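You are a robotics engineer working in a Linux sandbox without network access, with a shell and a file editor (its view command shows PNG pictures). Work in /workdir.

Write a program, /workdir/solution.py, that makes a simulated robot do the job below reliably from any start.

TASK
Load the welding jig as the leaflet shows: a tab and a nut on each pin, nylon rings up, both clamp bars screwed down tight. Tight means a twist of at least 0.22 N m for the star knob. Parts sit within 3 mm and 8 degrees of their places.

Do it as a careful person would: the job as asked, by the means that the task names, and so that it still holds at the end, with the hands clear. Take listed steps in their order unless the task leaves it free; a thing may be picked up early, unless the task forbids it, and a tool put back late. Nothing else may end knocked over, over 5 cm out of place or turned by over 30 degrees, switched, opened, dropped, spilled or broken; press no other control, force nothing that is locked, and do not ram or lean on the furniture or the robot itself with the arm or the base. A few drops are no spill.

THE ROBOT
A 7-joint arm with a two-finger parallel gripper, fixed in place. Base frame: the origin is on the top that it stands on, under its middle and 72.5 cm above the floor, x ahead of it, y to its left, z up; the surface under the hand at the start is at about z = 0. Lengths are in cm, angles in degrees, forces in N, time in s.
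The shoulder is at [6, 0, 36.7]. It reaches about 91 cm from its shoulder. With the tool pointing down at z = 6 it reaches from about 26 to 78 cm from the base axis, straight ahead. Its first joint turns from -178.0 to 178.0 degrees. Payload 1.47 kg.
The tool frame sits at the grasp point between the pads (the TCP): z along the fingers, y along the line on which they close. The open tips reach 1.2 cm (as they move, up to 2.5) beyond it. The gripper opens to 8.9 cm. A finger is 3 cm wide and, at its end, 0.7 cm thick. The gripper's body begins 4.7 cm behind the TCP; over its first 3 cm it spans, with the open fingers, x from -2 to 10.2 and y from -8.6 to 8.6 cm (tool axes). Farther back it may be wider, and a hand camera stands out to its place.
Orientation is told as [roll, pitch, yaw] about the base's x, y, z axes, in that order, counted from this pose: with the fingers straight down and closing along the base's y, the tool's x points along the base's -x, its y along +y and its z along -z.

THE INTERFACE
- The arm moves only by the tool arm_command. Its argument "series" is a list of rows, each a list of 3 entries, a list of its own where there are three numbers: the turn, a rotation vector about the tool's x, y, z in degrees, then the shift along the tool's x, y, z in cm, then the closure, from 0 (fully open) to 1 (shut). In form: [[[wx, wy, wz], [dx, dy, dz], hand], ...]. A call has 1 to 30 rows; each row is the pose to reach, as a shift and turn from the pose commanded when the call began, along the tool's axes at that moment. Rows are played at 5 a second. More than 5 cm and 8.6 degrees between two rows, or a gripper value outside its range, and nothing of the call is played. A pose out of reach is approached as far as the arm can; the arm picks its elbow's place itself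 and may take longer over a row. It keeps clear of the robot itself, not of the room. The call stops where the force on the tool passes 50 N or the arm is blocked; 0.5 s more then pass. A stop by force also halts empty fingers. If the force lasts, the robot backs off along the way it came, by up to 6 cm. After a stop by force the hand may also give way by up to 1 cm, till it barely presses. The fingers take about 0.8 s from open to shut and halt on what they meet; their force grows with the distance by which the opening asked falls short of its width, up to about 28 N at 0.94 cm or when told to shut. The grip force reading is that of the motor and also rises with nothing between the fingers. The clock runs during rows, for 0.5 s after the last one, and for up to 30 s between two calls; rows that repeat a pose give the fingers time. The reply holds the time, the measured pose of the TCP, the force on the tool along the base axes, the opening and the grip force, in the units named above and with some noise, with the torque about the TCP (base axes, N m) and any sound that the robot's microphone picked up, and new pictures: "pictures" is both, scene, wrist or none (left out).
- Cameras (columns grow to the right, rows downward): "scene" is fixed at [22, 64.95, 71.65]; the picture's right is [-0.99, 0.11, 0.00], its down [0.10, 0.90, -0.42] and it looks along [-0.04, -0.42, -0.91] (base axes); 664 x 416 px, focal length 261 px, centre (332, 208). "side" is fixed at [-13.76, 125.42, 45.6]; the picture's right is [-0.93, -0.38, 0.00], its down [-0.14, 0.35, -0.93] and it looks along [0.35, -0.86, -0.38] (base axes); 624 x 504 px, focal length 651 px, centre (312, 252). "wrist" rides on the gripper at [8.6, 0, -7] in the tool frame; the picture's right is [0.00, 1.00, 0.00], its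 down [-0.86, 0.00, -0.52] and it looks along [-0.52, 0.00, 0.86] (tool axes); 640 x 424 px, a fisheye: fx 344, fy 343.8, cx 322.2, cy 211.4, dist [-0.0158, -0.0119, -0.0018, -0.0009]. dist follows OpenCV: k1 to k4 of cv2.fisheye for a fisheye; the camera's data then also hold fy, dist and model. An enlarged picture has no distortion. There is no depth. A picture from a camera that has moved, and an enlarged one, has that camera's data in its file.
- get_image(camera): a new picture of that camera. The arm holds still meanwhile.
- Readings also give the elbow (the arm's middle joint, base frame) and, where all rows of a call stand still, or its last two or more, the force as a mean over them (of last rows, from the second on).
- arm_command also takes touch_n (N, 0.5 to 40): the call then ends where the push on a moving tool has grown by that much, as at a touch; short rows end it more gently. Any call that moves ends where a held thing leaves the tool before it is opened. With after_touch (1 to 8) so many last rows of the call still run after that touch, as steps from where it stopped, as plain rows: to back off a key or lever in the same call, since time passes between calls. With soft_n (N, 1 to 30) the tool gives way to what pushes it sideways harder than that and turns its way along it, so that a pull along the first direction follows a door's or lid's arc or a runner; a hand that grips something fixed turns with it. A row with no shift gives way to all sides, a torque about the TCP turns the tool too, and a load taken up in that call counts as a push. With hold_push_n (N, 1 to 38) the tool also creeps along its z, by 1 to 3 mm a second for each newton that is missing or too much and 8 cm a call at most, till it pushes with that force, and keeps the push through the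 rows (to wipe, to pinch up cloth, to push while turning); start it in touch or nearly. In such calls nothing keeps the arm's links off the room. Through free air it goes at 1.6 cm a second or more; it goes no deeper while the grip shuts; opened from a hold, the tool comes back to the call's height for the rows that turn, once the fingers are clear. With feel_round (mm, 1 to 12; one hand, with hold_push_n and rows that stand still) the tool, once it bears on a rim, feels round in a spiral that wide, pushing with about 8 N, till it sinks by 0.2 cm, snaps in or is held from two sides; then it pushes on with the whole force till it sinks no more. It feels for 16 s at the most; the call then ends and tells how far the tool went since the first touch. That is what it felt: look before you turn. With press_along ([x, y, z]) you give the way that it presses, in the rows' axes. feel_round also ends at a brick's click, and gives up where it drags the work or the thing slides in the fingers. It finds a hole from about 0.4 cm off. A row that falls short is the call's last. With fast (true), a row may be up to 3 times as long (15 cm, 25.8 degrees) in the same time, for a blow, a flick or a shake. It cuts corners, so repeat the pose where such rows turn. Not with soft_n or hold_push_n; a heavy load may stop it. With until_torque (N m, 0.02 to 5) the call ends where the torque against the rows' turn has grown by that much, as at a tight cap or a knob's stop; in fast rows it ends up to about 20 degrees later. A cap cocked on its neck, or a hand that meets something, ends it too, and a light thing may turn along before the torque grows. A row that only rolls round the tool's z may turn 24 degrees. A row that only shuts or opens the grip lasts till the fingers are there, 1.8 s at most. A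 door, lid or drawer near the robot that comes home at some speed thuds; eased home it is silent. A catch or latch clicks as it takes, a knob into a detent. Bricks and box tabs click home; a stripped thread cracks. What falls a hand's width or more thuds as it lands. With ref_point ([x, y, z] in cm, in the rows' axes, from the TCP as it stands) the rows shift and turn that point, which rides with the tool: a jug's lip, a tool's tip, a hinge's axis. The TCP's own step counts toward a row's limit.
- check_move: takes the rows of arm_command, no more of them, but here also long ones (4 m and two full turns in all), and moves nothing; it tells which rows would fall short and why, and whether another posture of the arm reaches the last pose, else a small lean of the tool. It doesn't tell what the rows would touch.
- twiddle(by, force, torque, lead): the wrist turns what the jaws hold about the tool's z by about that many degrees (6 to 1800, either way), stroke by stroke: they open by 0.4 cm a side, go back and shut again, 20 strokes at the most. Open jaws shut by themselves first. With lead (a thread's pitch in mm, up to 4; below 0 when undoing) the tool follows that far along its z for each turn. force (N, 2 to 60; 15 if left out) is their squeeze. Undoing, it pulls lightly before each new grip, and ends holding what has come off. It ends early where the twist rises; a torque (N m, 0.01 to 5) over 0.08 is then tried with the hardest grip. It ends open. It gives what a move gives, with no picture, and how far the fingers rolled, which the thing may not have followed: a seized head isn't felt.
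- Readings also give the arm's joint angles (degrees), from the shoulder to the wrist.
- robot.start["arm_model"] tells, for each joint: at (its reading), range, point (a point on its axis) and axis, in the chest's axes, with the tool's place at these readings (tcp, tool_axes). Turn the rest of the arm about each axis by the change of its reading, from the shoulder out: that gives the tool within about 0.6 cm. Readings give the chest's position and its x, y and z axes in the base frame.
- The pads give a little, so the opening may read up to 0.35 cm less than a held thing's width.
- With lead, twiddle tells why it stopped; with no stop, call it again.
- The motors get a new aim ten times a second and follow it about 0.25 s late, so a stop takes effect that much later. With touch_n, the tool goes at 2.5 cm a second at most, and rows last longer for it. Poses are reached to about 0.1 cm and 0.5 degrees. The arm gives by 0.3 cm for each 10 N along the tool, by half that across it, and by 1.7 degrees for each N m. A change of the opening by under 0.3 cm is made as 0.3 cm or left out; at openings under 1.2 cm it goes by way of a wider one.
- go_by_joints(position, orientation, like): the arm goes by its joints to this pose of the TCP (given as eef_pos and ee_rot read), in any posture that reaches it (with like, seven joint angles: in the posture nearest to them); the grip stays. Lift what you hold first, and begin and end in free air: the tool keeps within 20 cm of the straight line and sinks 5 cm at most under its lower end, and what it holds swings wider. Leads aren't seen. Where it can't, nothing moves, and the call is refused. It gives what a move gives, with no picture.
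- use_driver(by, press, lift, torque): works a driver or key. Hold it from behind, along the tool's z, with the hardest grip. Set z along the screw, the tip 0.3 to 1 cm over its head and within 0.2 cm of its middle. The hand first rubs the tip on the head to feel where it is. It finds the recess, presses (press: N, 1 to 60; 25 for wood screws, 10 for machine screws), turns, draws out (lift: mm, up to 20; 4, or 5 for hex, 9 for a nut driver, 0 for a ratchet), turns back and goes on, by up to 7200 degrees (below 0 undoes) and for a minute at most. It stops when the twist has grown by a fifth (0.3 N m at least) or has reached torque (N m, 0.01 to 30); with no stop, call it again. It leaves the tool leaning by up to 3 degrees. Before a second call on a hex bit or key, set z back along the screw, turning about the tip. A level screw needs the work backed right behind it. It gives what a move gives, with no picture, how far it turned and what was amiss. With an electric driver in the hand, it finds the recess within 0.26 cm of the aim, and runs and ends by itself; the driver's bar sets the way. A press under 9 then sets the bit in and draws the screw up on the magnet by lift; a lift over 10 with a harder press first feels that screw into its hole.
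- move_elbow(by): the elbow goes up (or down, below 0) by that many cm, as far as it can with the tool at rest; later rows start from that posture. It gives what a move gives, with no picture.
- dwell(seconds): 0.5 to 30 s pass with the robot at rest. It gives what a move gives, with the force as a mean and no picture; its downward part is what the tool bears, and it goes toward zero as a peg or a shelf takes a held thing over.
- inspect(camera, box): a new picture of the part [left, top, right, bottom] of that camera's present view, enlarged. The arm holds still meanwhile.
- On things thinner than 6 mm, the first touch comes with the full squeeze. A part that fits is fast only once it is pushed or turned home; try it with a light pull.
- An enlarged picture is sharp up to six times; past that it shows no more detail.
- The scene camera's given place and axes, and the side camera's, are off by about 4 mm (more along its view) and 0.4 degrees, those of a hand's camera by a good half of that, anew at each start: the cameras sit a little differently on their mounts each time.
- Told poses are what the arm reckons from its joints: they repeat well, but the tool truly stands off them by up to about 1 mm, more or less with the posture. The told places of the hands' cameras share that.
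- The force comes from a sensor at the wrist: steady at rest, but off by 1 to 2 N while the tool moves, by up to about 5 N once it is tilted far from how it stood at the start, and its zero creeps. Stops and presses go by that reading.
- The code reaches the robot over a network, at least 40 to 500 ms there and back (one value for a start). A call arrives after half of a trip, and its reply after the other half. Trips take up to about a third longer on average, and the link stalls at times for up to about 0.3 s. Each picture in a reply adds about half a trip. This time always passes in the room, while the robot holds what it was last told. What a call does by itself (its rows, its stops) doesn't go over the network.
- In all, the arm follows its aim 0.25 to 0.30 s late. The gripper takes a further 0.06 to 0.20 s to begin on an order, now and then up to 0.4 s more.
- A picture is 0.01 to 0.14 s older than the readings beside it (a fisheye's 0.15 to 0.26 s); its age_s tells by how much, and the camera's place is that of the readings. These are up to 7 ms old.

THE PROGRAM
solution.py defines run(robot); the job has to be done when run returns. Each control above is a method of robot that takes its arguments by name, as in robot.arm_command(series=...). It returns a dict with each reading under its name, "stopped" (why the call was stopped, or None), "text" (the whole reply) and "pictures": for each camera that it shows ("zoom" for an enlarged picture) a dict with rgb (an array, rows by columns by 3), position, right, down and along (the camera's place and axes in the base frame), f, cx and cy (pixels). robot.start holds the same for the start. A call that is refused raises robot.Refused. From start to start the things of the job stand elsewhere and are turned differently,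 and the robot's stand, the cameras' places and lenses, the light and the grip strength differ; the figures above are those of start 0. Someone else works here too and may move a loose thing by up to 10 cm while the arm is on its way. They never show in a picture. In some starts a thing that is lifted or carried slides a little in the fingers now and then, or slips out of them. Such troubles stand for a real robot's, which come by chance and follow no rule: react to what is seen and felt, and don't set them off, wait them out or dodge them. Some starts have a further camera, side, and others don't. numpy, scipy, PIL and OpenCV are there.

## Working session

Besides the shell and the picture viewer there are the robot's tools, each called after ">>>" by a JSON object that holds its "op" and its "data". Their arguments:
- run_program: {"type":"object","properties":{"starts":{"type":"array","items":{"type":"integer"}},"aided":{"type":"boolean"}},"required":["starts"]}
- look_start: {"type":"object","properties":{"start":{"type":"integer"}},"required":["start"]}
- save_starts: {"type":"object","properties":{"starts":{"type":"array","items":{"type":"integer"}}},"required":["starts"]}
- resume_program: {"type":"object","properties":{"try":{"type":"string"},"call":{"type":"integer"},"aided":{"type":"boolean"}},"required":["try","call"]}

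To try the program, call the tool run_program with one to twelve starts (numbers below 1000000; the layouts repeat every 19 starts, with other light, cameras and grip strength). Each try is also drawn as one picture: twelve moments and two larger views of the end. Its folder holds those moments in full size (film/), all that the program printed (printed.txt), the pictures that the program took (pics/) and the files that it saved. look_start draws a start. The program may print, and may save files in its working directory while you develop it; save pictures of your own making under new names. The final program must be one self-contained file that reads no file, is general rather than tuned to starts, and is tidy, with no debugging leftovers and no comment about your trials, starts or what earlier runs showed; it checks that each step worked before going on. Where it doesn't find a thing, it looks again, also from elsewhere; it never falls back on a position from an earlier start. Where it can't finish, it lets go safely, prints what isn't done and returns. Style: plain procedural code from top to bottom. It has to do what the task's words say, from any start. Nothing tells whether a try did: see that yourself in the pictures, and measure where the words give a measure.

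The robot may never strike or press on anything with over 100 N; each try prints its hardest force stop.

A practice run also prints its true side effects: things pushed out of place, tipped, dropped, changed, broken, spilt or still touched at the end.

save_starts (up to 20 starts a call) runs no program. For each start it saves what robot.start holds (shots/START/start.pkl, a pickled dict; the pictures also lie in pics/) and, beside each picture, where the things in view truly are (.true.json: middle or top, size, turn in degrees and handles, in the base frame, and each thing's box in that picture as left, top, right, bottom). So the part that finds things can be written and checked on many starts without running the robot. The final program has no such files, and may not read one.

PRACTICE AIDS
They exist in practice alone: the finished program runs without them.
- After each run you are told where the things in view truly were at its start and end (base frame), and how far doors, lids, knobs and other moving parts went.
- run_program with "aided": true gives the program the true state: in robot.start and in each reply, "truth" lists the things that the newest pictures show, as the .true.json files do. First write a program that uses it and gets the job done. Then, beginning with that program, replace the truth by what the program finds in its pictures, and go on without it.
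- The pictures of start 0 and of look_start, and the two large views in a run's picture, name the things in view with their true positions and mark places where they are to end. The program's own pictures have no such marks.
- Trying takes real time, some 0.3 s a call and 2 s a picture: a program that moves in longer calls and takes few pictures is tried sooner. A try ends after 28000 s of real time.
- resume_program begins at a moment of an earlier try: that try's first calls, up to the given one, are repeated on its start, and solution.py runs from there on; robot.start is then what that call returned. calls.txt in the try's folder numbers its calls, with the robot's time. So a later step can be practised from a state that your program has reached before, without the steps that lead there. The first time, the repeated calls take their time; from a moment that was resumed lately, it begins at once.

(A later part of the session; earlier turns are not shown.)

```bash
cd /workdir; cat src/50_find.py src/60_arm.py
```

```text
# ---------------------------------------------------------------- finding things

def plan_view(view, centre, extent, cell, z):
    """The picture redrawn from above on the level z: colours, where they are valid, and the points."""
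    ticks = np.arange(-extent, extent + cell / 2, cell)
    points = np.stack(np.broadcast_arrays(centre[0] + ticks, centre[1] + ticks[:, None], z), -1)
    pixels = project(view, points)
    ahead = (points - view["T"][:3, 3]) @ view["T"][:3, 2] > 0
    return sample(view["rgb"].astype(np.float32), pixels) + 4, in_picture(view, pixels) & ahead, points


def warmth_of(colour):
    return (colour[..., 0] - colour[..., 2]) / colour.sum(-1)


def is_red(colour):
    return colour @ (1, -2, 1) > 0.09 * colour.sum(-1)


def spot_jig(view):
    """Rough pose of the jig from its four copper pads on a grey plate, and how clear that pattern is."""
    cell = 0.5
    colour, valid, points = plan_view(view, (25, 0), 70, cell, PAD_TOP)
    warmth = cv2.blur(warmth_of(colour), (3, 3))
    on_pad, between = np.where(valid, warmth, -1), np.where(valid, warmth, 1)
    best = (-1, None)
    for yaw in range(0, 180, 3):
        def shifted(image, x, y):
            return np.roll(image, -np.round(apply(flat(0, 0, 0, yaw), (x, y, 0))[1::-1] / cell).astype(int), (0, 1))

        pads = [np.maximum(shifted(on_pad, x, -1.5), shifted(on_pad, x, 1.5)) for x in PINS]
        middles = sum(shifted(on_pad, x, y) for x in PINS for y in (-2, 2)) / 8
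        gaps = [shifted(between, x, 0) for x in (-15.5, -8.5, -1, 1, 8.5, 15.5)]
        score = 0.7 * np.min(pads, 0) + 0.3 * middles - np.max(gaps, 0)
        if score.max() > best[0]:
            best = (score.max(), flat(*points.reshape(-1, 3)[score.argmax(), :2], 0, yaw))
    return best


def response(field, offsets, tangents):
    """How well edge points at these pixel offsets, with these tangents, agree with an edge field at each pixel."""
    spots = np.round(offsets).astype(int)
    half = np.abs(spots).max()
    kernel = np.zeros((2 * half + 1, 2 * half + 1, 2), np.float32)
    np.add.at(kernel, (spots[:, 1] + half, spots[:, 0] + half), -doubled(tangents) / len(spots))
    return sum(cv2.filter2D(field[..., i], -1, kernel[..., i], borderType=cv2.BORDER_CONSTANT) for i in (0, 1))


def yaw_span(kind, rest):
    """The turn after which a part that lies in this way looks the same again."""
    return SYMMETRY[kind] if SYMMETRY[kind] == 180 or abs(rest[2, 2]) > 0.9 else 360


def likely_places(view, kind, rest, centre, extent):
    """Poses at which the outline of a part, lying in this way, stands out in the picture: (score, pose)."""
    shape, cell, top = SHAPES[kind], 0.15, rest[2, 3] + 0.8 * HALF_SIZE[kind][2]
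    colour, valid, points = plan_view(view, centre, extent, cell, top)
    field = edge_field({"rgb": colour, "valid": valid}, 1.0) * valid[..., None]
    starts = [flat(0, 0, 0, yaw) @ rest for yaw in np.arange(0, yaw_span(kind, rest), min(15, 22 / HALF_SIZE[kind][0]))]
    best, choice = np.zeros(valid.shape, np.float32), np.zeros(valid.shape, int)
    for index, T in enumerate(starts):
        edges = facing_edges(shape, T, (0, 0, 300))
        edges = edges[norm(edges[:, 3:] @ T[:2, :3].T) > 0.7]
        score = response(field, apply(T, edges[:, :3])[:, :2] / cell, unit(edges[:, 3:] @ T[:2, :3].T))
        choice[score > best] = index
        best = np.maximum(best, score)
    peaks = np.argwhere((best == ndimage.maximum_filter(best, int(2.4 * HALF_SIZE[kind][1] / cell))) & (best > 0.25))
    return [(best[i, j], flat(*points[i, j, :2]) @ starts[choice[i, j]]) for i, j in peaks]


def attitudes(kind, any_lean):
    """Turns in which a part may lie: on a level surface, or also leaning on something."""
    if not any_lean:
        leans = [pose(turn=turn_of(rest)) for rest in RESTS[kind]]
    elif SYMMETRY[kind] == 60:
        leans = [pose(turn=(lean, 0, 0)) @ flat(0, 0, 0, spin) for lean in range(0, 181, 18) for spin in (0, 20, 40)]
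    else:
        pitches, rolls = LEANS[kind]
        leans = [pose(turn=(0, pitch, 0)) @ pose(turn=(roll, 0, 0)) for pitch in pitches for roll in rolls]
    step = min(20, 24 / HALF_SIZE[kind][0])
    return [flat(0, 0, 0, yaw) @ lean for lean in leans for yaw in np.arange(0, yaw_span(kind, lean), step)]


def likely_poses(views, kind, centre, extent, any_lean):
    """The poses near the centre at which a part's edges stand out in all the views together, the best first."""
    shape, level, fine = SHAPES[kind], 2.5, 0.05
    cell = 0.15 if kind == "nut" else 0.25
    span = extent + 6
    ticks = np.arange(-extent, extent + cell / 2, cell)
    places = np.stack(np.meshgrid(centre[0] + ticks, centre[1] + ticks, np.arange(0.3, 7.5, 2 * cell)), -1)

    def on_level(view, points):
        eye = view["T"][:3, 3]
        return (eye[:2] + (points - eye)[..., :2] * (eye[2] - level) / (eye[2] - points[..., 2:]) - centre[:2] + span) / cell

    fields, spots = [], []
    for view in views:
        colour, valid, points = plan_view(view, centre, span, fine, level)
        field = edge_field({"rgb": colour, "valid": valid}) * (valid * sample(view["novelty"], project(view, points)))[..., None]
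        every = round(cell / fine)
        fields.append(cv2.GaussianBlur(field.astype(np.float32), (0, 0), 0.7 * every)[::every, ::every])
        spots.append(on_level(view, places).astype(np.float32).reshape(len(ticks), -1, 2))
    ranked = []
    for turn in attitudes(kind, any_lean):
        T, score = pose((*centre[:2], level)) @ turn, 0
        for view, field, where in zip(views, fields, spots):
            edges = facing_edges(shape, T, view["T"][:3, 3])
            at = on_level(view, apply(T, edges[:, :3]))
            along = unit(on_level(view, apply(T, edges[:, :3] + 0.01 * edges[:, 3:])) - at)
            score = score + cv2.remap(response(field, at - span / cell, along), where, None, cv2.INTER_LINEAR)
        above_bench = places[..., 2] + apply(turn, shape["edges"][:, :3])[:, 2].min() > -1.2 * cell
        score = score.reshape(places.shape[:3]) * above_bench
        best = score.max(2)
        peaks = np.argwhere(best == ndimage.maximum_filter(best, round(2.5 / cell)))
        for i, j in sorted(peaks, key=lambda peak: -best[tuple(peak)])[:12]:
            ranked.append((best[i, j], pose(places[i, j, score[i, j].argmax()]) @ turn))
    return [T for _, T in sorted(ranked, key=lambda entry: -entry[0])]


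def has_colour_of(view, kind, T):
    """Bars are red, knobs are black, tabs and nuts are grey."""
    x, y, z = 0.6 * np.array(HALF_SIZE[kind])
    colour = np.median(sample(view["rgb"], project(view, apply(T, box_points((-x, x), (-y, y), (z, z), 0.4)))), 0) + 4.0
    if kind == "bar" or is_red(colour):
        return kind == "bar" and is_red(colour)
    if kind == "knob":
        return colour.sum() < 0.55 * np.percentile(view["rgb"][::8, ::8].sum(2), 75)
    return kind == "nut" or warmth_of(colour) < 0.23


def fit_part(view, kind, guesses, extent):
    """The best fit of a resting part within extent of the guessed poses, and its quality."""
    step = max(0.06, extent / 12)
    likely = search(view, SHAPES[kind], guesses, grid((1, 0, 0), (0, 1, 0), extent, step), step, keep=4)
    fits = [fit([view], SHAPES[kind], T, [0.5, 0.5, 0, 0, 0, 8], 2.5 * step) for T in likely]
    return max(fits, key=lambda entry: entry[1], default=(guesses[0], 0.0))


def fit_leaflet(view, jig):
    """The pose of the leaflet that stands behind the jig, and the quality of the fit."""
    starts = [jig @ flat(0, 22, 0, yaw) for yaw in np.arange(-30, 31, 2)]
    likely = search(view, LEAFLET, starts, grid(jig[:3, 0], jig[:3, 1], 13, 0.5), 0.35, keep=4)
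    return max((fit([view], LEAFLET, T, [1, 1, 0.2, 0, 0, 3], 0.7) for T in likely), key=lambda entry: entry[1], default=(jig, 0))


def find_cartons(views, jig, tabs):
    """Solids round the large brown patches of the bench, other than the board under the tabs."""
    cell, brown = 0.5, False
    for view in views:
        colour, valid, points = plan_view(view, jig[:3, 3], 70, cell, 0)
        warmth = cv2.blur(warmth_of(colour), (3, 3))
        bench = np.median(warmth[valid & (norm(points - view["T"][:3, 3]) < view["T"][2, 3] + 8)])
        brown = brown | ndimage.binary_opening(valid & (warmth > bench + 0.08) & ~is_red(colour), np.ones((3, 3)))
    for T in tabs:
        brown &= norm((points - T[:3, 3])[..., :2]) > 7
    brown &= (np.abs(apply(inverse(jig), points)[..., :2]) > (PLATE[0] + 2, PLATE[2] + 2)).any(-1)
    labels, count = ndimage.label(ndimage.binary_closing(brown, np.ones((7, 7))))
    patches = [points[labels == label] for label in range(1, count + 1)]
    return [solid(hull_of(patch), 0, CARTON_TOP) for patch in patches if len(patch) * cell ** 2 > 90]


# ---------------------------------------------------------------- reach and clearance

def arm_pose(model, joints):
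    """Tool pose at these joint angles, with a point on each joint's axis and the axes."""
    turns = Rotation.from_rotvec(model["axis"] * (joints - model["at"])[:, None], degrees=True).as_matrix()
    T, points, axes = np.eye(4), [], []
    for turn, point, axis in zip(turns, model["point"], model["axis"]):
        points.append(T[:3, :3] @ point + T[:3, 3])
        axes.append(T[:3, :3] @ axis)
        step = np.eye(4)
        step[:3, :3], step[:3, 3] = turn, point - turn @ point
        T = T @ step
    return T @ model["tool"], np.array(points), np.array(axes)


def read_arm_model(start):
    told, chest = start["arm_model"], np.array(start["chest position"])
    tool = pose(np.array(told["tcp"]) + chest)
    tool[:3, :3] = Rotation.from_matrix(np.array(told["tool_axes"]).T).as_matrix()
    return {"at": np.array(told["at"]), "range": np.array(told["range"]), "tool": tool,
            "point": np.array(told["point"]) + chest, "axis": unit(np.array(told["axis"]))}


def twist_of(tool):
    """Where the camera points, counted from straight away from the first joint."""
    wrist = apply(tool, (0, 0, -WRIST_LENGTH))
    return wrap(bearing(tool[:3, 1]) + 90 - bearing(wrist - SHOULDER))


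def posture(job, tool):
    """Joint angles with the elbow straight up that reach the pose with some reserve, or None."""
    model = job["model"]
    joints = np.array([bearing(apply(tool, (0, 0, -WRIST_LENGTH)) - SHOULDER), 25, 0, 120, 0, 35, -twist_of(tool)])
    used = [0, 1, 3, 4, 5, 6]
    for _ in range(30):
        now, points, axes = arm_pose(model, joints)
        miss = np.r_[tool[:3, 3] - now[:3, 3], 20 * np.radians(turn_of(tool @ inverse(now)))]
        if norm(miss) < 0.15:
            inside = (joints > model["range"][:, 0] + JOINT_RESERVE) & (joints < model["range"][:, 1] - JOINT_RESERVE)
            return joints if inside.all() else None
        slope = np.hstack([np.cross(axes, now[:3, 3] - points), 20 * axes])[used].T
        step = np.degrees(np.linalg.solve(slope.T @ slope + 2 * np.eye(6), slope.T @ miss))
        joints[used] += step * min(1, 25 / np.abs(step).max())
    return None


def strain(job, tool):
    """A cost for poses so near the robot that the elbow folds fully, where the arm moves less truly."""
    joints = posture(job, tool)
    return 100 if joints is None else 3 * max(0, joints[3] - EASY_FOLD)


def box_points(xs, ys, zs, step):
    ticks = [np.linspace(low, high, int(np.ceil(abs(high - low) / step)) + 1) for low, high in (xs, ys, zs)]
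    return np.stack(np.meshgrid(*ticks), -1).reshape(-1, 3)


@functools.lru_cache(maxsize=64)
def hand_points(width):
    """Points that fill the fingers, the gripper and its camera, in the tool frame."""
    tip, inner = finger_reach(width), width / 2
    finger = np.vstack([box_points((-1.5, 1.5), (inner, inner + 0.7), (tip - 2.2, tip), 0.75),
                        box_points((-1.2, 1.2), (inner + 1.35, inner + 1.35), (tip - 3.7, tip - 1.3), 0.8),
                        box_points((-1.6, 1.6), (inner, inner + 1.9), (tip - 5.2, tip - 3.8), 1.6),
                        box_points((-1, 1), (inner + 3, max(6.3, inner + 4.2)), (tip - 7.5, tip - 5.8), 2)])
    return np.vstack([finger, finger * (1, -1, 1), box_points((-2.2, 2.2), (-6, 6), (-8, -4.7), 3),
                      box_points((-3.8, 3.8), (-5.5, 5.5), (-17, -11), 4), box_points((-5.6, -5.6), (-2, 2), (-13, -8), 3),
                      box_points((7.4, 10.6), (-2.2, 2.2), (-11, -6.3), 2.4), box_points((-4, 4), (-4, 4), (-29, -21), 4)])


def obstacle(planes, margin, own=False, bears=False):
    """A solid to keep clear of; it may be the robot's own, or one that a fallen part can lie on."""
    return {"planes": planes, "margin": margin, "own": own, "bears": bears}


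def robot_body():
    """The robot's own foot, slab, column and mast."""
    pieces = [(polygon(12, 12), 0, 7, 0.4), (rectangle(-14.5, 14, -14, 21), 7, 10, 0.5),
              (polygon(7, 12, 6, 0), 10, 44, 1.0), (polygon(6, 8, -8, 15), 10, 130, 2.0)]
    return [obstacle(solid(outline, bottom, top), margin, own=True) for outline, bottom, top, margin in pieces]


def clearance(points, obstacles):
    """Least distance of the points from the obstacles, beyond the margin that each needs."""
    least = np.inf
    middle = points.mean(0)
    radius = norm(points - middle).max()
    for thing in obstacles:
        planes = thing["planes"]
        if (planes[:, :3] @ middle - planes[:, 3]).max() - radius - thing["margin"] < least:
            least = min(least, (points @ planes[:, :3].T - planes[:, 3]).max(1).min() - thing["margin"])
    return least


def surroundings(job, without=None):
    """Everything that the hand has to keep clear of."""
    things = job["fixed"] + [obstacle(np.array([(0, 0, 1.0, 0)]), 0.05)]
    if job["jig"] is not None:
        things = things + [obstacle(moved_solid(job["jig"], planes), 0.05, bears=True) for planes in JIG["solids"]]
    for part in job["parts"]:
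        if part is not without and part is not job["held"]:
            things = things + [obstacle(planes, 0.05 if part["seated"] else 0.25, bears=True) for planes in solids_of(part)]
    return things


def solids_of(part):
    return [moved_solid(part["T"], planes) for planes in SHAPES[part["kind"]]["solids"]]


def part_points(kind, T):
    return apply(T, SHAPES[kind]["edges"][::3, :3])


def room_at(job, tool, widths, obstacles):
    """Clearance of the hand and the forearm at this pose; far below zero where the arm can't get there."""
    room = min(clearance(apply(tool, hand_points(round(width, 1))), obstacles) for width in widths)
    if room < 0:
        return room
    joints = posture(job, tool)
    if joints is None:
        return -10.0
    points = arm_pose(job["model"], joints)[1]
    forearm = np.linspace(points[3], points[5], 8)
    return min(room, clearance(forearm, [thing for thing in obstacles if not thing["own"]]) - FOREARM_RADIUS)
```

```bash
cd /workdir; cat src/70_move.py src/75_jig.py src/78_survey.py
```

```text
# ---------------------------------------------------------------- moving the arm

def take_reading(job, reply, planned=None):
    """Note a reply. The commanded pose is the planned one, or where the tool is if it fell short of that."""
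    tool = pose(reply["eef_pos"])
    tool[:3, :3] = Rotation.from_euler("xyz", reply["ee_rot"], degrees=True).as_matrix() @ TOOL_DOWN
    job.update(reply=reply, tool=tool, width=reply["width"], commanded=tool)
    if planned is not None and not reply["stopped"] and is_near(planned, tool, 0.35, 1.5):
        job["commanded"] = between(planned, tool, 0.25)
    return reply


def is_near(first, second, distance, angle):
    return norm(first[:3, 3] - second[:3, 3]) <= distance and norm(turn_of(inverse(first) @ second)) <= angle


def between(first, second, share):
    step = inverse(first) @ second
    return first @ pose(share * step[:3, 3], share * turn_of(step))


def stepped(start, waypoints, stride):
    """Poses through the waypoints, at most a stride and 8 degrees apart."""
    poses = []
    for goal in waypoints:
        step = inverse(start) @ goal
        count = int(max(1, np.ceil(norm(step[:3, 3]) / stride), np.ceil(norm(turn_of(step)) / 8)))
        poses += [between(start, goal, (i + 1) / count) for i in range(count)]
        start = goal
    return poses


def rows_for(start, poses, opening):
    """Rows for the arm; a turn is counted on past half a circle."""
    rows, turn = [], np.zeros(3)
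    for T in poses:
        step = inverse(start) @ T
        short = turn_of(step)
        turn = min((short, short - 360 * unit(short)), key=lambda option: norm(option - turn))
        rows.append([turn.tolist(), step[:3, 3].tolist(), float(np.clip(1 - opening / FULL_OPENING, 0, 1))])
    return rows


def follow(job, waypoints, stride=4.5, **options):
    """Move through the waypoints. True if the tool got to the last one without a stop."""
    poses = stepped(job["commanded"], waypoints, stride)
    if "touch_n" not in options:
        poses.append(poses[-1])
    while poses:
        start = job["commanded"]
        count = next((i for i, T in enumerate(poses[:30]) if not is_near(start, T, np.inf, 160)), min(30, len(poses)))
        reply = job["robot"].arm_command(series=rows_for(start, poses[:count], job["opening"]), **options)
        take_reading(job, reply, poses[count - 1])
        if reply["stopped"] or not is_near(poses[count - 1], job["tool"], 0.8, 3):
            return False
        poses = poses[count:] and stepped(job["commanded"], poses[count:], stride + 0.3)
    return True


def home_in(job, tool, heights):
    """Come down on a pose in stages, each time making up for what the arm missed. Returns the last sideways miss."""
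    for height in heights:
        follow(job, [raised(tool, height)], 0.5)
        job["commanded"] = job["tool"]
    return norm((job["tool"] - tool)[:2, 3])


def set_opening(job, opening):
    """Open or shut the fingers with the arm at rest."""
    job["opening"] = opening
    here = job["commanded"]
    take_reading(job, job["robot"].arm_command(series=rows_for(here, [here] * 3, opening)), here)


def opinion(job, waypoints):
    """What the robot says about following the waypoints from where it is."""
    poses = waypoints[:-1][::-(-len(waypoints) // 28)] + waypoints[-1:]
    try:
        return job["robot"].check_move(series=rows_for(job["commanded"], poses, job["opening"]))["text"]
    except job["robot"].Refused:
        return "would fall short"


def in_reach(job, waypoints):
    return "fall short" not in opinion(job, waypoints)


def attainable(job, tool):
    """Close to its own body, only the robot can tell whether any posture reaches a pose."""
    return norm((tool[:3, 3] - SHOULDER)[:2]) > 32 or "no clear posture" not in opinion(job, [tool])


def route(start, goal, height, bow):
    """Up to the height, across (straight, or bowed round the first joint) and down to the goal."""
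    def described(tool):
        azimuth = bearing(tool[:3, 1]) + 90
        outward = bearing(apply(tool, (0, 0, -WRIST_LENGTH)) - SHOULDER)
        slant = turn_of(inverse(hand_pose((0, 0, 0), azimuth)) @ tool)
        return np.r_[tool[:2, 3], bearing(tool[:3, 3] - SHOULDER), norm((tool[:3, 3] - SHOULDER)[:2]),
                     outward + twist_of(tool), max(height, tool[2, 3]), slant]

    first, last = described(start), described(goal)
    count = int(np.ceil(max(norm(last[:2] - first[:2]) / 3.5, abs(last[4] - first[4]) / 7.5, norm(last[6:] - first[6:]) / 7.5, 1)))
    across = []
    for now in np.linspace(first, last, count + 1):
        xy = (1 - bow) * now[:2] + bow * (SHOULDER + now[3] * heading(now[2]))[:2]
        across.append(hand_pose((*xy, now[5]), now[4]) @ pose(turn=now[6:]))
    return stepped(start, across[:1], 3)[:-1], across, stepped(across[-1], [goal], 3)


def route_room(job, up, across, down, obstacles):
    other = hand_points(round(job["opening"], 1)) if job["held"] is None else part_points(job["held"]["kind"], job["grip"])
    points = np.vstack([hand_points(round(job["width"], 1)), other])
    rooms = [clearance(apply(T, points), obstacles) for T in up + down + across[:1] + across[-1:]]
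    return min(rooms + [clearance(apply(T, points), obstacles) - TRAVEL_MARGIN for T in across[1:-1]])


def traverse(job, poses):
    """Follow a route through free air. If the hand meets something there, it gives way and goes by touch from then on."""
    arrived = follow(job, poses, 4.5 if job["held"] is None else 2.5, **({"touch_n": BUMP_FORCE} if job["bumped"] else {}))
    force = np.array(job["reply"]["ft_force"])
    if norm(force) < BUMP_FORCE and "force" not in (job["reply"]["stopped"] or ""):
        return arrived
    job["bumped"] = True
    follow(job, [pose(unit(force) + (0, 0, 2)) @ job["commanded"]], 0.4, touch_n=BUMP_FORCE)
    return False


def travel(job, goal, onward=()):
    """Take the lowest clear route to the goal, from which the arm can follow the onward poses. True if it got there."""
    obstacles, onward = surroundings(job), stepped(goal, onward, 2)
    if is_near(job["commanded"], goal, 1.0, 8) and in_reach(job, [goal] + onward):
        return follow(job, [goal])
    for attempt in range(2):
        lowest = min(job["commanded"][2, 3], goal[2, 3])
        for height in [lowest] + [h for h in (7, 9, 11, 13, 16, 20, 26, 34) if h > lowest]:
            for bow in (0, 1, -0.7):
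                up, across, down = route(job["commanded"], goal, height, bow)
                if route_room(job, up, across, down, obstacles) >= 0 and in_reach(job, up + across + down + onward):
                    return traverse(job, up + across[:1] + across + across[-1:] + down)
        if attempt or not straighten_arm(job):
            break
    return False


def joint_steps(postures, step):
    """Postures along straight lines in joint space, with no joint turning by more than the step."""
    return [now for first, second in zip(postures, postures[1:])
            for now in np.linspace(first, second, int(np.ceil(np.abs(second - first).max() / step)) + 1)[1:]]


def is_contorted(job, limit):
    """True if upper arm or forearm is rolled by more than the limit from the plain posture."""
    return np.abs(job["reply"]["joint angles"][2:5:2]).max() > limit


def straighten_arm(job):
    """Rise, and bring elbow and wrist back to their plain posture. True if that worked."""
    obstacles = surroundings(job)

    def room(postures):
        return min([6] + [clearance(apply(arm_pose(job["model"], joints)[0], hand_points(FULL_OPENING)), obstacles) for joints in postures])

    # With joints 2 and 6 at zero, the joints on either side of them can trade their turns without a swing.
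    stretched = max((np.array([angle, 0, 0, 130, 0, 0, 0]) for angle in range(-100, 101, 10)),
                    key=lambda joints: 20 * room([joints]) - abs(joints[0] - bearing(job["tool"][:3, 3] - SHOULDER)))
    high = hand_pose((*(SHOULDER + 42 * heading(stretched[0]))[:2], SAFE_HEIGHT + 3), stretched[0])
    rises = [route(job["commanded"], high, height, 1) for height in (high[2, 3], 20, 14)]
    clear = (rise for rise in rises if route_room(job, *rise, obstacles) >= 0 and in_reach(job, sum(rise, [])))
    traverse(job, sum(next(clear, rises[0]), []))
    now, plain = np.array(job["reply"]["joint angles"]), posture(job, high)
    if np.abs(now - plain).max() < 15:
        return True
    ways = [[now, plain]]
    for order in itertools.permutations((1, 3, 5)):
        ways.append([np.where(np.isin(range(7), order[:done]), stretched, now) for done in range(4)] + [stretched, plain])
    rooms = [room(joint_steps(way, 5)) for way in ways]
    if max(rooms) < 0:
        return False
    for joints in joint_steps(ways[np.argmax(rooms)], 40):
        tool = arm_pose(job["model"], joints)[0]
        angles = Rotation.from_matrix(tool[:3, :3] @ TOOL_DOWN).as_euler("xyz", degrees=True)
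        try:
            reply = job["robot"].go_by_joints(position=tool[:3, 3].tolist(), orientation=angles.tolist(), like=joints.tolist())
        except job["robot"].Refused:
            continue
        if take_reading(job, reply)["stopped"]:
            return False
    return is_near(high, job["tool"], 2, 5)


def photograph(job, point=None, radius=None):
    """A picture from the hand camera; given a point and a radius, that part enlarged."""
    robot = job["robot"]
    if point is None:
        picture = robot.get_image(camera="wrist")["pictures"]["wrist"]
    else:
        lens = dict(job["lens"], T=job["tool"] @ job["mount"])
        height, width = lens["rgb"].shape[:2]
        half = int(np.clip(radius * pixels_per_cm(lens, point), 50, height / 2))
        x, y = np.clip(project(lens, point), half, (width - half, height - half)).astype(int).tolist()
        picture = robot.inspect(camera="wrist", box=[x - half, y - half, x + half, y + half])["pictures"]["zoom"]
    view = make_view(picture)
    view["T"] = view["told"] @ job["mount error"]
    view["blocks"] = finger_solids(job["tool"], job["width"])
    return view


def with_blocks(job, view, without=None):
    """The view, told about all known things that may hide a part."""
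    edge_field(view)
    return dict(view, blocks=view["blocks"] + [thing["planes"] for thing in surroundings(job, without)])


def look_at(job, target, distance, lowest=0.0, twists=(0, 35, -35, 70, -70, 110, -110, 150, -150), slanted=False):
    """Put the camera at this distance from the target, looking down on it (straight or slanted) as reach and room allow."""
    if abs(job["reply"]["joint angles"][4]) > 105:
        straighten_arm(job)
    obstacles = surroundings(job)
    outward = bearing(target - SHOULDER)
    for tilt, twist in itertools.product((3, 45, -9, 21, 57, 67) if slanted else (21, 33, 45, 3, 57, -9, 67), twists):
        tool = hand_pose((0, 0, 0), outward + twist, tilt)
        sight = tool[:3, :3] @ job["mount"][:3, :3] @ unit(np.array([0, -0.15, 1]))
        tool[:3, 3] = target - distance * sight - apply(tool, job["mount"][:3, 3])
        tool[2, 3] = max(tool[2, 3], lowest)
        roomy = norm((tool[:3, 3] - SHOULDER)[:2]) > NEAREST_LOOK and room_at(job, tool, [job["opening"]], obstacles) > TRAVEL_MARGIN
        if roomy and travel(job, tool):
            return True
    return False


# ---------------------------------------------------------------- the jig and the hand camera

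def fit_rough_jig(view, rough):
    """The jig's pose near a rough one, whichever way round it stands, and the quality of the fit."""
    starts = [rough @ flat(0, 0, 0, flip + yaw) for flip in (0, 180) for yaw in np.arange(-15, 16, 1.5)]
    likely = search(view, JIG, starts, grid((1, 0, 0), (0, 1, 0), 3.5, 0.25), 0.2, keep=6)
    return max((fit([view], JIG, T, [1, 1, 0.4, 0, 0, 3], 0.6) for T in likely), key=lambda entry: entry[1], default=(rough, 0))


def find_jig(job):
    """Spot the jig in the scene camera, else by a sweep of the hand camera, and confirm it from above."""
    for angle in (None, 0, 40, 80, 120, -40, -80, -120):
        if angle is None:
            view = make_view(job["robot"].start["pictures"]["scene"])
        elif look_at(job, 48 * heading(angle), 42, SAFE_HEIGHT):
            view = photograph(job)
        else:
            continue
        score, rough = spot_jig(view)
        if score > 0.1 and look_at(job, rough[:3, 3], 40, SAFE_HEIGHT):
            jig, quality = fit_rough_jig(photograph(job, rough[:3, 3], 22), rough)
            if quality > 0.45:
                job["jig"] = flat(*jig[:2, 3], 0, bearing(jig[:3, 0]))
                return True
    return False


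def find_leaflet(job):
    """Find the leaflet behind the jig, and keep clear of it and of what is behind it. True if it was found."""
    jig = job["jig"]
    for x, y in ((0, 4), (0, 16), (-14, 16), (14, 16), (0, -8)):
        if not look_at(job, apply(jig, (x, y, 0)), 40, SAFE_HEIGHT):
            continue
        T, quality = fit_leaflet(photograph(job), jig)
        if quality > 0.45:
            job["leaflet"] = flat(*T[:2, 3], 0, bearing(T[:3, 0]))
            steeper = np.vstack([solid(rectangle(-21.5, 21.5, 0, 20), 0, 27.2), (0, -0.88, 0.475, 0)])
            wall = np.array([(0, -1.0, 0, -apply(inverse(jig) @ job["leaflet"], (0, 24, 0))[1])])
            job["fixed"] += [obstacle(moved_solid(job["leaflet"], steeper), 0.35), obstacle(moved_solid(jig, wall), 0)]
            return True
    return False


def calibrate(job):
    """Look at the jig closely from several sides; settle its pose and how the camera sits on the hand."""
    jig, matches = job["jig"], []
    for twist, x in ((-130, -7), (-45, 7), (45, -7), (130, 7)):
        target = apply(jig, (x, 0, PAD_TOP))
        if not look_at(job, target, 19, twists=[twist]):
            continue
        view = photograph(job, target, 9)
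        for likely in search(view, JIG, [jig], grid((1, 0, 0), (0, 1, 0), 1.5, 0.08), 0.08):
            seen, quality = fit([view], JIG, likely, [0.5, 0.5, 0.5, 0.5, 0.5, 1], 0.3)
            if quality > 0.45:
                matches.append((view, *match_edges(view, JIG, seen, 3)))
    if len(matches) < 2:
        return False

    def misses(v):
        error = pose(v[3:6], v[6:])
        return edge_misses([(dict(view, T=view["told"] @ error), *rest) for view, *rest in matches], jig @ flat(v[0], v[1], 0, v[2]))

    values, weights = np.zeros(9), 0.03 * np.concatenate([match[4] for match in matches])
    for scale in (60, 20, 8, 5):
        values = solve(misses, weights, values, [1, 1, 2] + [0.25] * 6, scale)
    job["jig"], job["mount error"] = jig @ flat(values[0], values[1], 0, values[2]), pose(values[3:6], values[6:])
    return np.median(np.abs(misses(values))) < 4


# ---------------------------------------------------------------- keeping track of the parts

def missing(job, kind):
    return NEEDED[kind] - sum(part["kind"] == kind for part in job["parts"])


def over_jig(job, T):
    x, y, _ = apply(inverse(job["jig"]), T[:3, 3])
    return abs(x) < PLATE[0] and PLATE[1] < y < PLATE[2]


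def candidates(job, view, kind):
    """Poses beside the jig at which this picture seems to show a part that isn't known yet, the best first."""
    eye = view["T"][:3, 3]
    places = likely_places(view, kind, raised(RESTS[kind][0], RISER_TOP if kind == "tab" else 0), eye, min(40, 1.1 * eye[2]))
    for score, T in sorted(places, key=lambda place: -place[0])[:40]:
        known = with_blocks(job, view)
        if over_jig(job, T) or hidden(T[None, :3, 3], eye, known["blocks"], -0.2)[0] or not has_colour_of(view, kind, T):
            continue
        T, quality = fit([known], SHAPES[kind], T, [0.5, 0.5, 0, 0, 0, 8], 0.3)
        if score + quality > 0.9:
            yield T


def look_again(job, part):
    """Refine a loose part's pose from an enlarged picture, unless it is mostly hidden. False if it isn't there."""
    kind, T = part["kind"], part["T"]
    view = with_blocks(job, photograph(job, T[:3, 3], norm(HALF_SIZE[kind]) + 1.5), part)
    if "quality" in part and len(seen_edges(view, SHAPES[kind], T)) < 0.6 * len(facing_edges(SHAPES[kind], T, view["T"][:3, 3])):
        return True
    turns = np.arange(-30, 30, 5) if SYMMETRY[kind] == 60 else np.arange(-12, 13, 1.5)
    T, quality = fit_part(view, kind, [nudged(T, np.r_[0, 0, 0, 0, 0, turn], np.eye(3)) for turn in turns], 1.1)
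    good = quality > min(GOOD_FIT, 0.7 * part.get("quality", 1))
    if good:
        part["T"] = T
    return good


def note_parts(job, view):
    """Add the missing parts that this picture shows, lying as they were laid out, to the known ones."""
    for kind in NEEDED:
        for T in itertools.islice(candidates(job, view, kind), missing(job, kind) and missing(job, kind) + 2):
            part = {"kind": kind, "T": T, "seated": False}
            if missing(job, kind) and look_again(job, part):
                job["parts"].append(part)


def fade_known(job, view):
    """The view with the edges of all known things faded, so that what is new stands out."""
    view = with_blocks(job, view)
    known = np.zeros(view["rgb"].shape[:2], np.float32)
    things = [(JIG_OUTLINE, job["jig"]), (BOARD, job["board"])] + [(SHAPES[part["kind"]], part["T"]) for part in job["parts"]]
    for shape, T in things:
        radius = round(0.13 * pixels_per_cm(view, T[:3, 3]))
        for pixel in project(view, apply(T, seen_edges(view, shape, T)[:, :3])):
            cv2.circle(known, np.round(pixel).astype(int).tolist(), radius, 1, -1)
    novelty = 1 - 0.7 * known
    return dict(view, novelty=novelty, field=view["field"] * novelty[..., None])


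def could_lie(job, kind, T, slack):
    """True if a part could stay at this pose, on the bench or borne by jig, board or parts, and is no known or oft-missed one."""
    known = any(is_near(T, part["T"], 1.4, 180) for part in job["parts"] if part["kind"] == kind)
    if known or sum(is_near(T, other, 1.4, 180) for other in job["misses"]) >= 3:
        return False
    points, things = apply(T, SHAPES[kind]["edges"][::2, :3]), surroundings(job)
    props = [dict(thing, margin=0) for thing in things if thing["bears"]]
    resting = points[:, 2].min() < slack and any(abs(off_upright(kind, T) - lean_of(rest)) < 24 * slack for rest in RESTS[kind])
    return (resting or clearance(points, props) < slack + 0.2) and clearance(points, [dict(thing, margin=0) for thing in things]) > -slack


def locate(job, kind, views, centre, extent):
    """Fits of a part that lies in any way near the centre, as (quality, pose), the best first."""
    fits, each = [], max(4, round(60 / extent ** 1.3))
    for any_lean in (False, True):
        starts = []
        for T in likely_poses(views, kind, centre, extent, any_lean)[:600]:
            slants = [T[:3, 2] @ other[:3, 2] for other in starts if is_near(T, other, 1.5, 180)]
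            if len(starts) < 30 and len(slants) < each and sum(slant > 0.97 for slant in slants) < 2 and could_lie(job, kind, T, 1.3):
                starts.append(T)
        for start in starts:
            T, quality = fit(views, SHAPES[kind], start, [0.5, 0.5, 0.5, 12, 12, 12], 0.4)
            if could_lie(job, kind, T, 0.5) and sum(has_colour_of(view, kind, T) for view in views) > len(views) / 2:
                fits.append((quality, T))
        if any(quality > 0.68 for quality, _ in fits):
            break
    return sorted(fits, key=lambda entry: -entry[0])


def settled(kind, T):
    """A measured pose made exactly level, and put on the surface under it, where it nearly is."""
    for axis in (T[:3, 2], T[:3, 1]):
        if abs(axis[2]) > 0.99:
            T = nudged(T, np.r_[0, 0, 0, np.degrees(np.cross(axis, (0, 0, np.sign(axis[2]))))], np.eye(3))
    underside = apply(T, SHAPES[kind]["edges"][:, :3])[:, 2].min()
    gap = min(np.array([0, BOARD_TOP, PLATE_TOP, RISER_TOP, PAD_TOP, PAD_TOP + 0.6]) - underside, key=abs)
    return raised(T, gap) if abs(gap) < 0.25 else T


def search_spot(job, kind, centre, extent, turn):
    """Look at a spot from three sides for a part that may lie in any way. Returns the fits, the best first."""
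    centre, views = np.r_[centre[:2], 2.0], []
    for twists in ((0, 20, -20), (110, 80, 50, 30), (-110, -80, -50, -30)):
        if any(look_at(job, centre, distance + 1.2 * extent, 10, np.add(twists, turn), slanted=True) for distance in (14, 20, 27)):
            views.append(fade_known(job, photograph(job, centre, extent + 3)))
    return locate(job, kind, views, centre, extent) if len(views) > 1 else []


def search_areas(job, near):
    """Where to look for a part that was last near a place, as (centre, extent): there first, then ever farther off."""
    on_jig = [(apply(job["jig"], (x, 0, 0)), 6) for x in (-12, 0, 12)]
    on_bench = [(spot, 11) for spot in near + grid(job["jig"][:3, 0], job["jig"][:3, 1], 80, 16)
                if (job["bench"][:, :3] @ spot < job["bench"][:, 3] + 8).all() and norm(spot - near) > 1]
    return [(near, 4), (near, 11)] + sorted(on_jig + on_bench, key=lambda area: norm(area[0] - near))


def seek_part(job, kind, near, turn=0):
    """Search for a missing part, checking each likely place from close by; a turn gives other views. True if it was found."""
    job["opening"] = FULL_OPENING
    checked = []
    for centre, extent in search_areas(job, np.r_[near[:2], 0]):
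        likely = []
        for quality, T in search_spot(job, kind, centre, extent, turn):
            passed_over = likely if quality > CLOSE_FIT else likely + checked
            if quality > FAINT_FIT and all(norm(T[:2, 3] - spot[:2]) > 2 for spot in passed_over):
                likely.append(T[:3, 3])
        for spot in likely[:4]:
            checked.append(spot)
            for quality, T in search_spot(job, kind, spot, 2, turn)[:1]:
                if quality > CLOSE_FIT:
                    job["parts"].append({"kind": kind, "T": settled(kind, T), "seated": False, "quality": quality})
                    return True
    return False


def place_board(tabs):
    """The board's pose from the tabs that lie on it."""
    turn = flat(0, 0, 0, bearing(sum(heading(2 * bearing(T[:3, 0])) for T in tabs)) / 2)
    spots = apply(inverse(turn), [T[:3, 3] for T in tabs])
    return turn @ flat(*(spots.min(0) + spots.max(0))[:2] / 2)


def survey(job):
    """From high above, find the parts, the board and the cartons. True if the board was found."""
    jig, views = job["jig"], []
    for x, y in ((0, 4), (30, 10), (-30, 10), (0, 16), (30, -10), (-30, -10), (48, 4), (0, -14), (-14, 16), (14, 16)):
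        if len(views) >= 3 and not any(missing(job, kind) for kind in NEEDED):
            break
        if look_at(job, apply(jig, (x, y, 0)), 40, SAFE_HEIGHT):
            views.append(photograph(job))
            note_parts(job, views[-1])
    tabs = [part["T"] for part in job["parts"] if part["kind"] == "tab"]
    if len(tabs) < 3:
        return False
    job["board"] = place_board(tabs)
    job["fixed"] += [obstacle(moved_solid(job["board"], planes), 0.05, bears=True) for planes in BOARD["solids"]]
    job["fixed"] += [obstacle(planes, 0.9) for planes in find_cartons(views, jig, tabs)]
    standing = [part["T"][:3, 3] for part in job["parts"]] + [apply(job["leaflet"], (x, 0, 0)) for x in (-21, 21)]
    job["bench"] = solid(hull_of(standing + [apply(jig, (x, -14, 0)) for x in (-17, 17)]), -1, 9)
    return True
```

```bash
cd /workdir; cat src/80_plan.py
```

```text
# ---------------------------------------------------------------- planning grasps

def off_upright(kind, T):
    """How far a part leans; tabs and bars are the same either way up."""
    return min(lean_of(T), 180 - lean_of(T)) if SYMMETRY[kind] == 180 else lean_of(T)


def closing_ways(kind, T):
    """The point at which to take a part, and the ways to close on it there: (direction, width, extra cost)."""
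    sizes, axes, height = 2 * np.array(HALF_SIZE[kind]), T[:3, :3], 0
    if kind == "knob":
        height, width = (HUB_HEIGHT, HUB_WIDTH) if lean_of(T) > 150 else (STAR_HEIGHT, sizes[0])
        ways = [(axes @ heading(bearing(axes[2]) + turn), width, 0) for turn in range(0, 180, 15)]
    elif kind == "nut":
        ways = [(axes @ heading(turn + 30 * i), sizes[i], 35 * (1 - i)) for turn in (0, 60, 120) for i in (0, 1)]
        ways.append((axes[:, 2], sizes[2], 0))
    else:
        ways = [(axes[:, i], sizes[i], 0) for i in range(3) if sizes[i] < FULL_OPENING]
    return apply(T, (0, 0, height)), [way for way in ways if abs(way[0][2]) < 0.72]


def grasp_pose(point, azimuth, width, depth, tilt=0, roll=0):
    """The tool's pose that has the point on its pads and the leading corner of the fingers this deep below it."""
    sine, cosine = abs(np.sin(np.radians(tilt))), np.cos(np.radians(tilt))
    inset = min(1.5, max(depth, 0.3) / (2 * sine + 1e-9))
    on_pads = (np.sign(tilt) * (inset - 1.5), 0, finger_reach(width) - (depth - inset * sine) / cosine)
    return hand_pose(point, azimuth, tilt, roll) @ pose(-np.array(on_pads))


def grasps(job, kind, T):
    """Ways to take a part, the plainest first. Fingers that close askew or rolled turn the part as they meet it."""
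    middle, closings = closing_ways(kind, T)
    outward, twist_now = bearing(middle - SHOULDER), twist_of(job["commanded"])
    ways = []
    for (direction, width, extra), side in itertools.product(closings, (-90, 90)):
        azimuth = bearing(direction) + side
        slope = np.sign(side) * -np.degrees(np.arcsin(direction[2]))
        along, length = heading(azimuth), 1.2
        if SYMMETRY[kind] == 180:
            axis = np.abs(along @ T[:3, :3]).argmax()
            along, length = T[:3, axis], HALF_SIZE[kind][axis]
        twist = wrap(azimuth - outward)
        for tilt in TILTS:
            cost = extra + abs(tilt) + abs(slope) + 0.06 * (abs(twist) + abs(twist - twist_now))
            if off_upright(kind, T) > 25:
                cost += 4 * max(6, best_set_down(kind, inverse(hand_pose(middle, azimuth, tilt, slope)) @ T)[1])
            rolls = {*ROLLS[kind], -round(slope)} if abs(slope) < 30 else ROLLS[kind]
            for skew, roll, offset, depth in itertools.product(SKEWS[kind], rolls, OFFSETS[kind], DEPTHS[kind]):
                if abs(offset) < length - 0.4:
                    total = cost + 3 * abs(skew) + 5 * abs(roll) + 15 * abs(offset) + 20 * (DEPTHS[kind][0] - depth)
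                    ways.append((total, middle + offset * along, azimuth, width, depth, tilt, slope, skew, roll))
    for cost, point, azimuth, width, depth, tilt, slope, skew, roll in sorted(ways, key=lambda way: way[0]):
        spread = width + (0.3 if kind == "nut" and skew else 3.2 * abs(np.tan(np.radians(skew))))
        yield {"tool": grasp_pose(point, azimuth + skew, width, depth, tilt, slope + roll), "cost": cost, "width": width,
               "grip": inverse(grasp_pose(point, azimuth, width, depth, tilt, slope)) @ T, "square": abs(roll) < 4,
               "spread": spread + 2 * HALF_SIZE[kind][2] * abs(np.sin(np.radians(roll)))}


def way_in(job, tool, widths, obstacles):
    """A pose above the grasp from which the hand can go straight in, or None."""
    if room_at(job, tool, widths, obstacles) < 0:
        return None
    back = -tool[:3, 2] / max(0.75, -tool[2, 2])
    for direction in (np.array([0, 0, 1]), back)[::1 if lean_of(tool) > 158 else -1]:
        if all(room_at(job, pose(share * LIFT * direction) @ tool, widths, obstacles) >= 0 for share in (1, 0.6, 0.3)):
            return pose(LIFT * direction) @ tool
    return None


def way_out(job, kind, T, grasp, obstacles):
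    """Waypoints that bring the grasped part into free air, if need be from under something; or None."""
    tool, points = grasp["tool"], part_points(kind, T)
    tight = min(0, clearance(points, obstacles)) - 0.03
    rise = (grasp["hover"] - tool)[:3, 3]
    slides = [distance * heading(bearing(tool[:3, 1]) + turn) + (0, 0, 0.1) for distance in (1, 3, 5) for turn in (90, -90, 0, 180)]
    for slide, lift in [(0 * rise, rise), (0 * rise, np.array([0, 0, LIFT]))] + [(slide, rise) for slide in slides]:
        shifts = np.vstack([np.linspace(0 * slide, slide, 4)[1:], np.linspace(slide, slide + lift, 9)[1:]])
        if (all(clearance(points + shift, obstacles) >= tight for shift in shifts) and clearance(points + shifts[-1], obstacles) >= 0
                and all(room_at(job, pose(shift) @ tool, [grasp["width"]], obstacles) >= 0 for shift in shifts[[2, 4, -1]])):
            return [pose(slide) @ tool, pose(slide + lift) @ tool]
    return None


def seating_height(kind):
    """How far above its seat a part is held to be clear of the pin or stud."""
    top = PIN_TOP if kind in ("tab", "nut") else STUD_TOP
    return top + HALF_SIZE[kind][2] - SEAT_HEIGHT[kind]


def plan_seating(job, kind, grip, width, seat, obstacles, start):
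    """The way round in which a part with this grip can best be put on its seat, or None."""
    upright = np.eye(4) if lean_of(start @ grip) < 90 or SYMMETRY[kind] != 180 else pose(turn=(180, 0, 0))
    options = []
    for yaw in range(0, 360, 20 if kind == "knob" else SYMMETRY[kind]):
        T = seat @ flat(0, 0, 0, yaw) @ upright
        tool = T @ inverse(grip)
        twist = twist_of(tool)
        options.append((0.1 * (abs(twist - twist_of(start)) + abs(twist)) + strain(job, tool), yaw, T, tool))
    for _, _, T, tool in sorted(options):
        if (room_at(job, tool, (width, width + 0.7), obstacles) >= 0
                and room_at(job, raised(tool, seating_height(kind) + 2), [width + 0.7], obstacles) >= 0):
            return T
    return None


def best_set_down(kind, grip):
    """The tilt and roll of the hand that bring a held part nearest to upright, and the lean that is left.

    A nut or knob that can't be brought near upright is laid squarely on its side, which counts as a lean of 50.
    """
    tilt, roll = np.radians(SET_DOWN_TURNS).T
    up = np.column_stack([np.sin(tilt) * np.cos(roll), -np.sin(roll), -np.cos(tilt) * np.cos(roll)]) @ grip[:3, :3]
    leans = np.degrees(np.arccos(np.clip(np.abs(up[:, 2]) if SYMMETRY[kind] == 180 else up[:, 2], -1, 1)))
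    if SYMMETRY[kind] == 60:
        sideways = np.abs(up @ np.array([heading(turn) for turn in (30, 90, 150)]).T).max(1)
        leans = np.where(leans < 50, leans, 50 + np.degrees(np.arccos(sideways.clip(0, 1))))
    return SET_DOWN_TURNS[leans.argmin()], leans.min()


def plan_grasp(job, part, seat, limit=HOPELESS_COST):
    """The best clear grasp that costs less than the limit, counting what it takes to seat the part; or None."""
    kind, T = part["kind"], part["T"]
    obstacles = surroundings(job, part)
    best = None
    for grasp in grasps(job, kind, T):
        tool = grasp["tool"]
        if grasp["cost"] >= limit:
            break
        if any(is_near(tool, other, 0.7, 7) for other in part.get("failed", [])):
            continue
        for spare in (1.6, 0.8):
            grasp["opening"] = grasp["spread"] + spare
            grasp["hover"] = way_in(job, tool, (grasp["opening"], grasp["width"]), obstacles)
            if grasp["hover"] is not None:
                break
        grasp["exit"] = None if grasp["hover"] is None else way_out(job, kind, T, grasp, obstacles)
        if grasp["exit"] is None:
            continue
        goal = plan_seating(job, kind, grasp["grip"], grasp["width"], seat, obstacles, tool) if grasp["square"] else None
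        grasp["direct"] = goal is not None
        grasp["cost"] += 0.5 * strain(job, tool) + (strain(job, goal @ inverse(grasp["grip"])) if grasp["direct"] else REGRASP_COST)
        if grasp["cost"] < limit and attainable(job, tool) and attainable(job, grasp["hover"]):
            best, limit = grasp, grasp["cost"]
    return best


def free_places(job, seat):
    """Tool poses that stand the held part on free spots of the bench, the roomy and near ones first."""
    kind, grip, obstacles = job["held"]["kind"], job["grip"], surroundings(job)
    widths = (job["width"], job["width"] + 1.5)
    things = [thing for thing in obstacles if len(thing["planes"]) > 1]
    turns = best_set_down(kind, grip)[0]
    spots = [spot for spot in job["jig"][:3, 3] + grid(job["jig"][:3, 0], job["jig"][:3, 1], 45, 2.5)
             if (job["bench"][:, :3] @ spot < job["bench"][:, 3]).all() and 27 < norm((spot - SHOULDER)[:2]) < 64]
    space = [clearance(spot + np.array([(0, 0, 0.5), (0, 0, 8)]), things) - HALF_SIZE[kind][1] for spot in spots]
    cost = [norm(spot - job["tool"][:3, 3]) + norm(spot - seat[:3, 3]) - 12 * min(room, 6) for spot, room in zip(spots, space)]
    for spot in [spots[i] for i in np.argsort(cost) if space[i] > 1.5]:
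        for twist in (0, 45, -45, 90, -90):
            tool = hand_pose((0, 0, 0), bearing(spot - SHOULDER) + twist, *turns)
            points = np.vstack([part_points(kind, tool @ grip)] + [apply(tool, hand_points(round(width, 1))) for width in widths])
            tool[:3, 3] = spot - (*(tool @ grip)[:2, 3], points[:, 2].min())
            passed = (raised(tool, 0.2), raised(tool, LIFT), tool @ pose((0, 0, -DRAW_BACK)))
            if clearance(part_points(kind, tool @ grip), things) >= 1.5 and all(room_at(job, T, widths, obstacles) >= 0 for T in passed):
                yield tool


def plan_set_down(job, seat):
    """A tool pose that puts the held part on the bench, if possible where it can be taken to its seat; or None."""
    part, grip = job["held"], job["grip"]
    places = list(itertools.islice(free_places(job, seat), 12))
    for tool in places if best_set_down(part["kind"], grip)[1] < 30 else []:
        T = tool @ grip
        lying = {"kind": part["kind"], "T": flat(*T[:2, 3], 0, bearing(T[:3, 0])) @ RESTS[part["kind"]][0]}
        if (plan_grasp(job, lying, seat, 50) or {}).get("direct"):
            return tool
    return places[0] if places else None


def plan_drag(job, part):
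    """A pose with the shut fingertips on top of a part, and a shift toward more room; or None."""
    obstacles, points = surroundings(job, part), part_points(part["kind"], part["T"])
    beneath = np.r_[part["T"][:2, 3], points[:, 2].min() - 0.3][None]
    things = [thing for thing in obstacles if thing["planes"][:, :2].any() and clearance(beneath, [dict(thing, margin=0)]) > 0]
    top, tight = points[points[:, 2] > points[:, 2].max() - 0.05].mean(0), min(0, clearance(points, things)) - 0.03
    shifts = [DRAG * heading(angle) for angle in range(0, 360, 20)]
    shifts = [shift for shift in shifts if all(clearance(points + share * shift, things) >= tight for share in (0.1, 0.3, 0.6, 1))]
    for shift in sorted(shifts, key=lambda shift: -clearance(points + shift, things))[:5]:
        for tilt, twist in itertools.product((0, 15, -15, 30, -28, 45), (0, 30, -30, 60, -60, 90, -90, 120, -120)):
            tool = grasp_pose(top, bearing(top - SHOULDER) + twist, 0, 0, tilt)
            if all(room_at(job, raised(T, height), [0], obstacles) >= 0 for T in (tool, pose(shift) @ tool) for height in (0, LIFT)):
                return tool, shift
    return None
```

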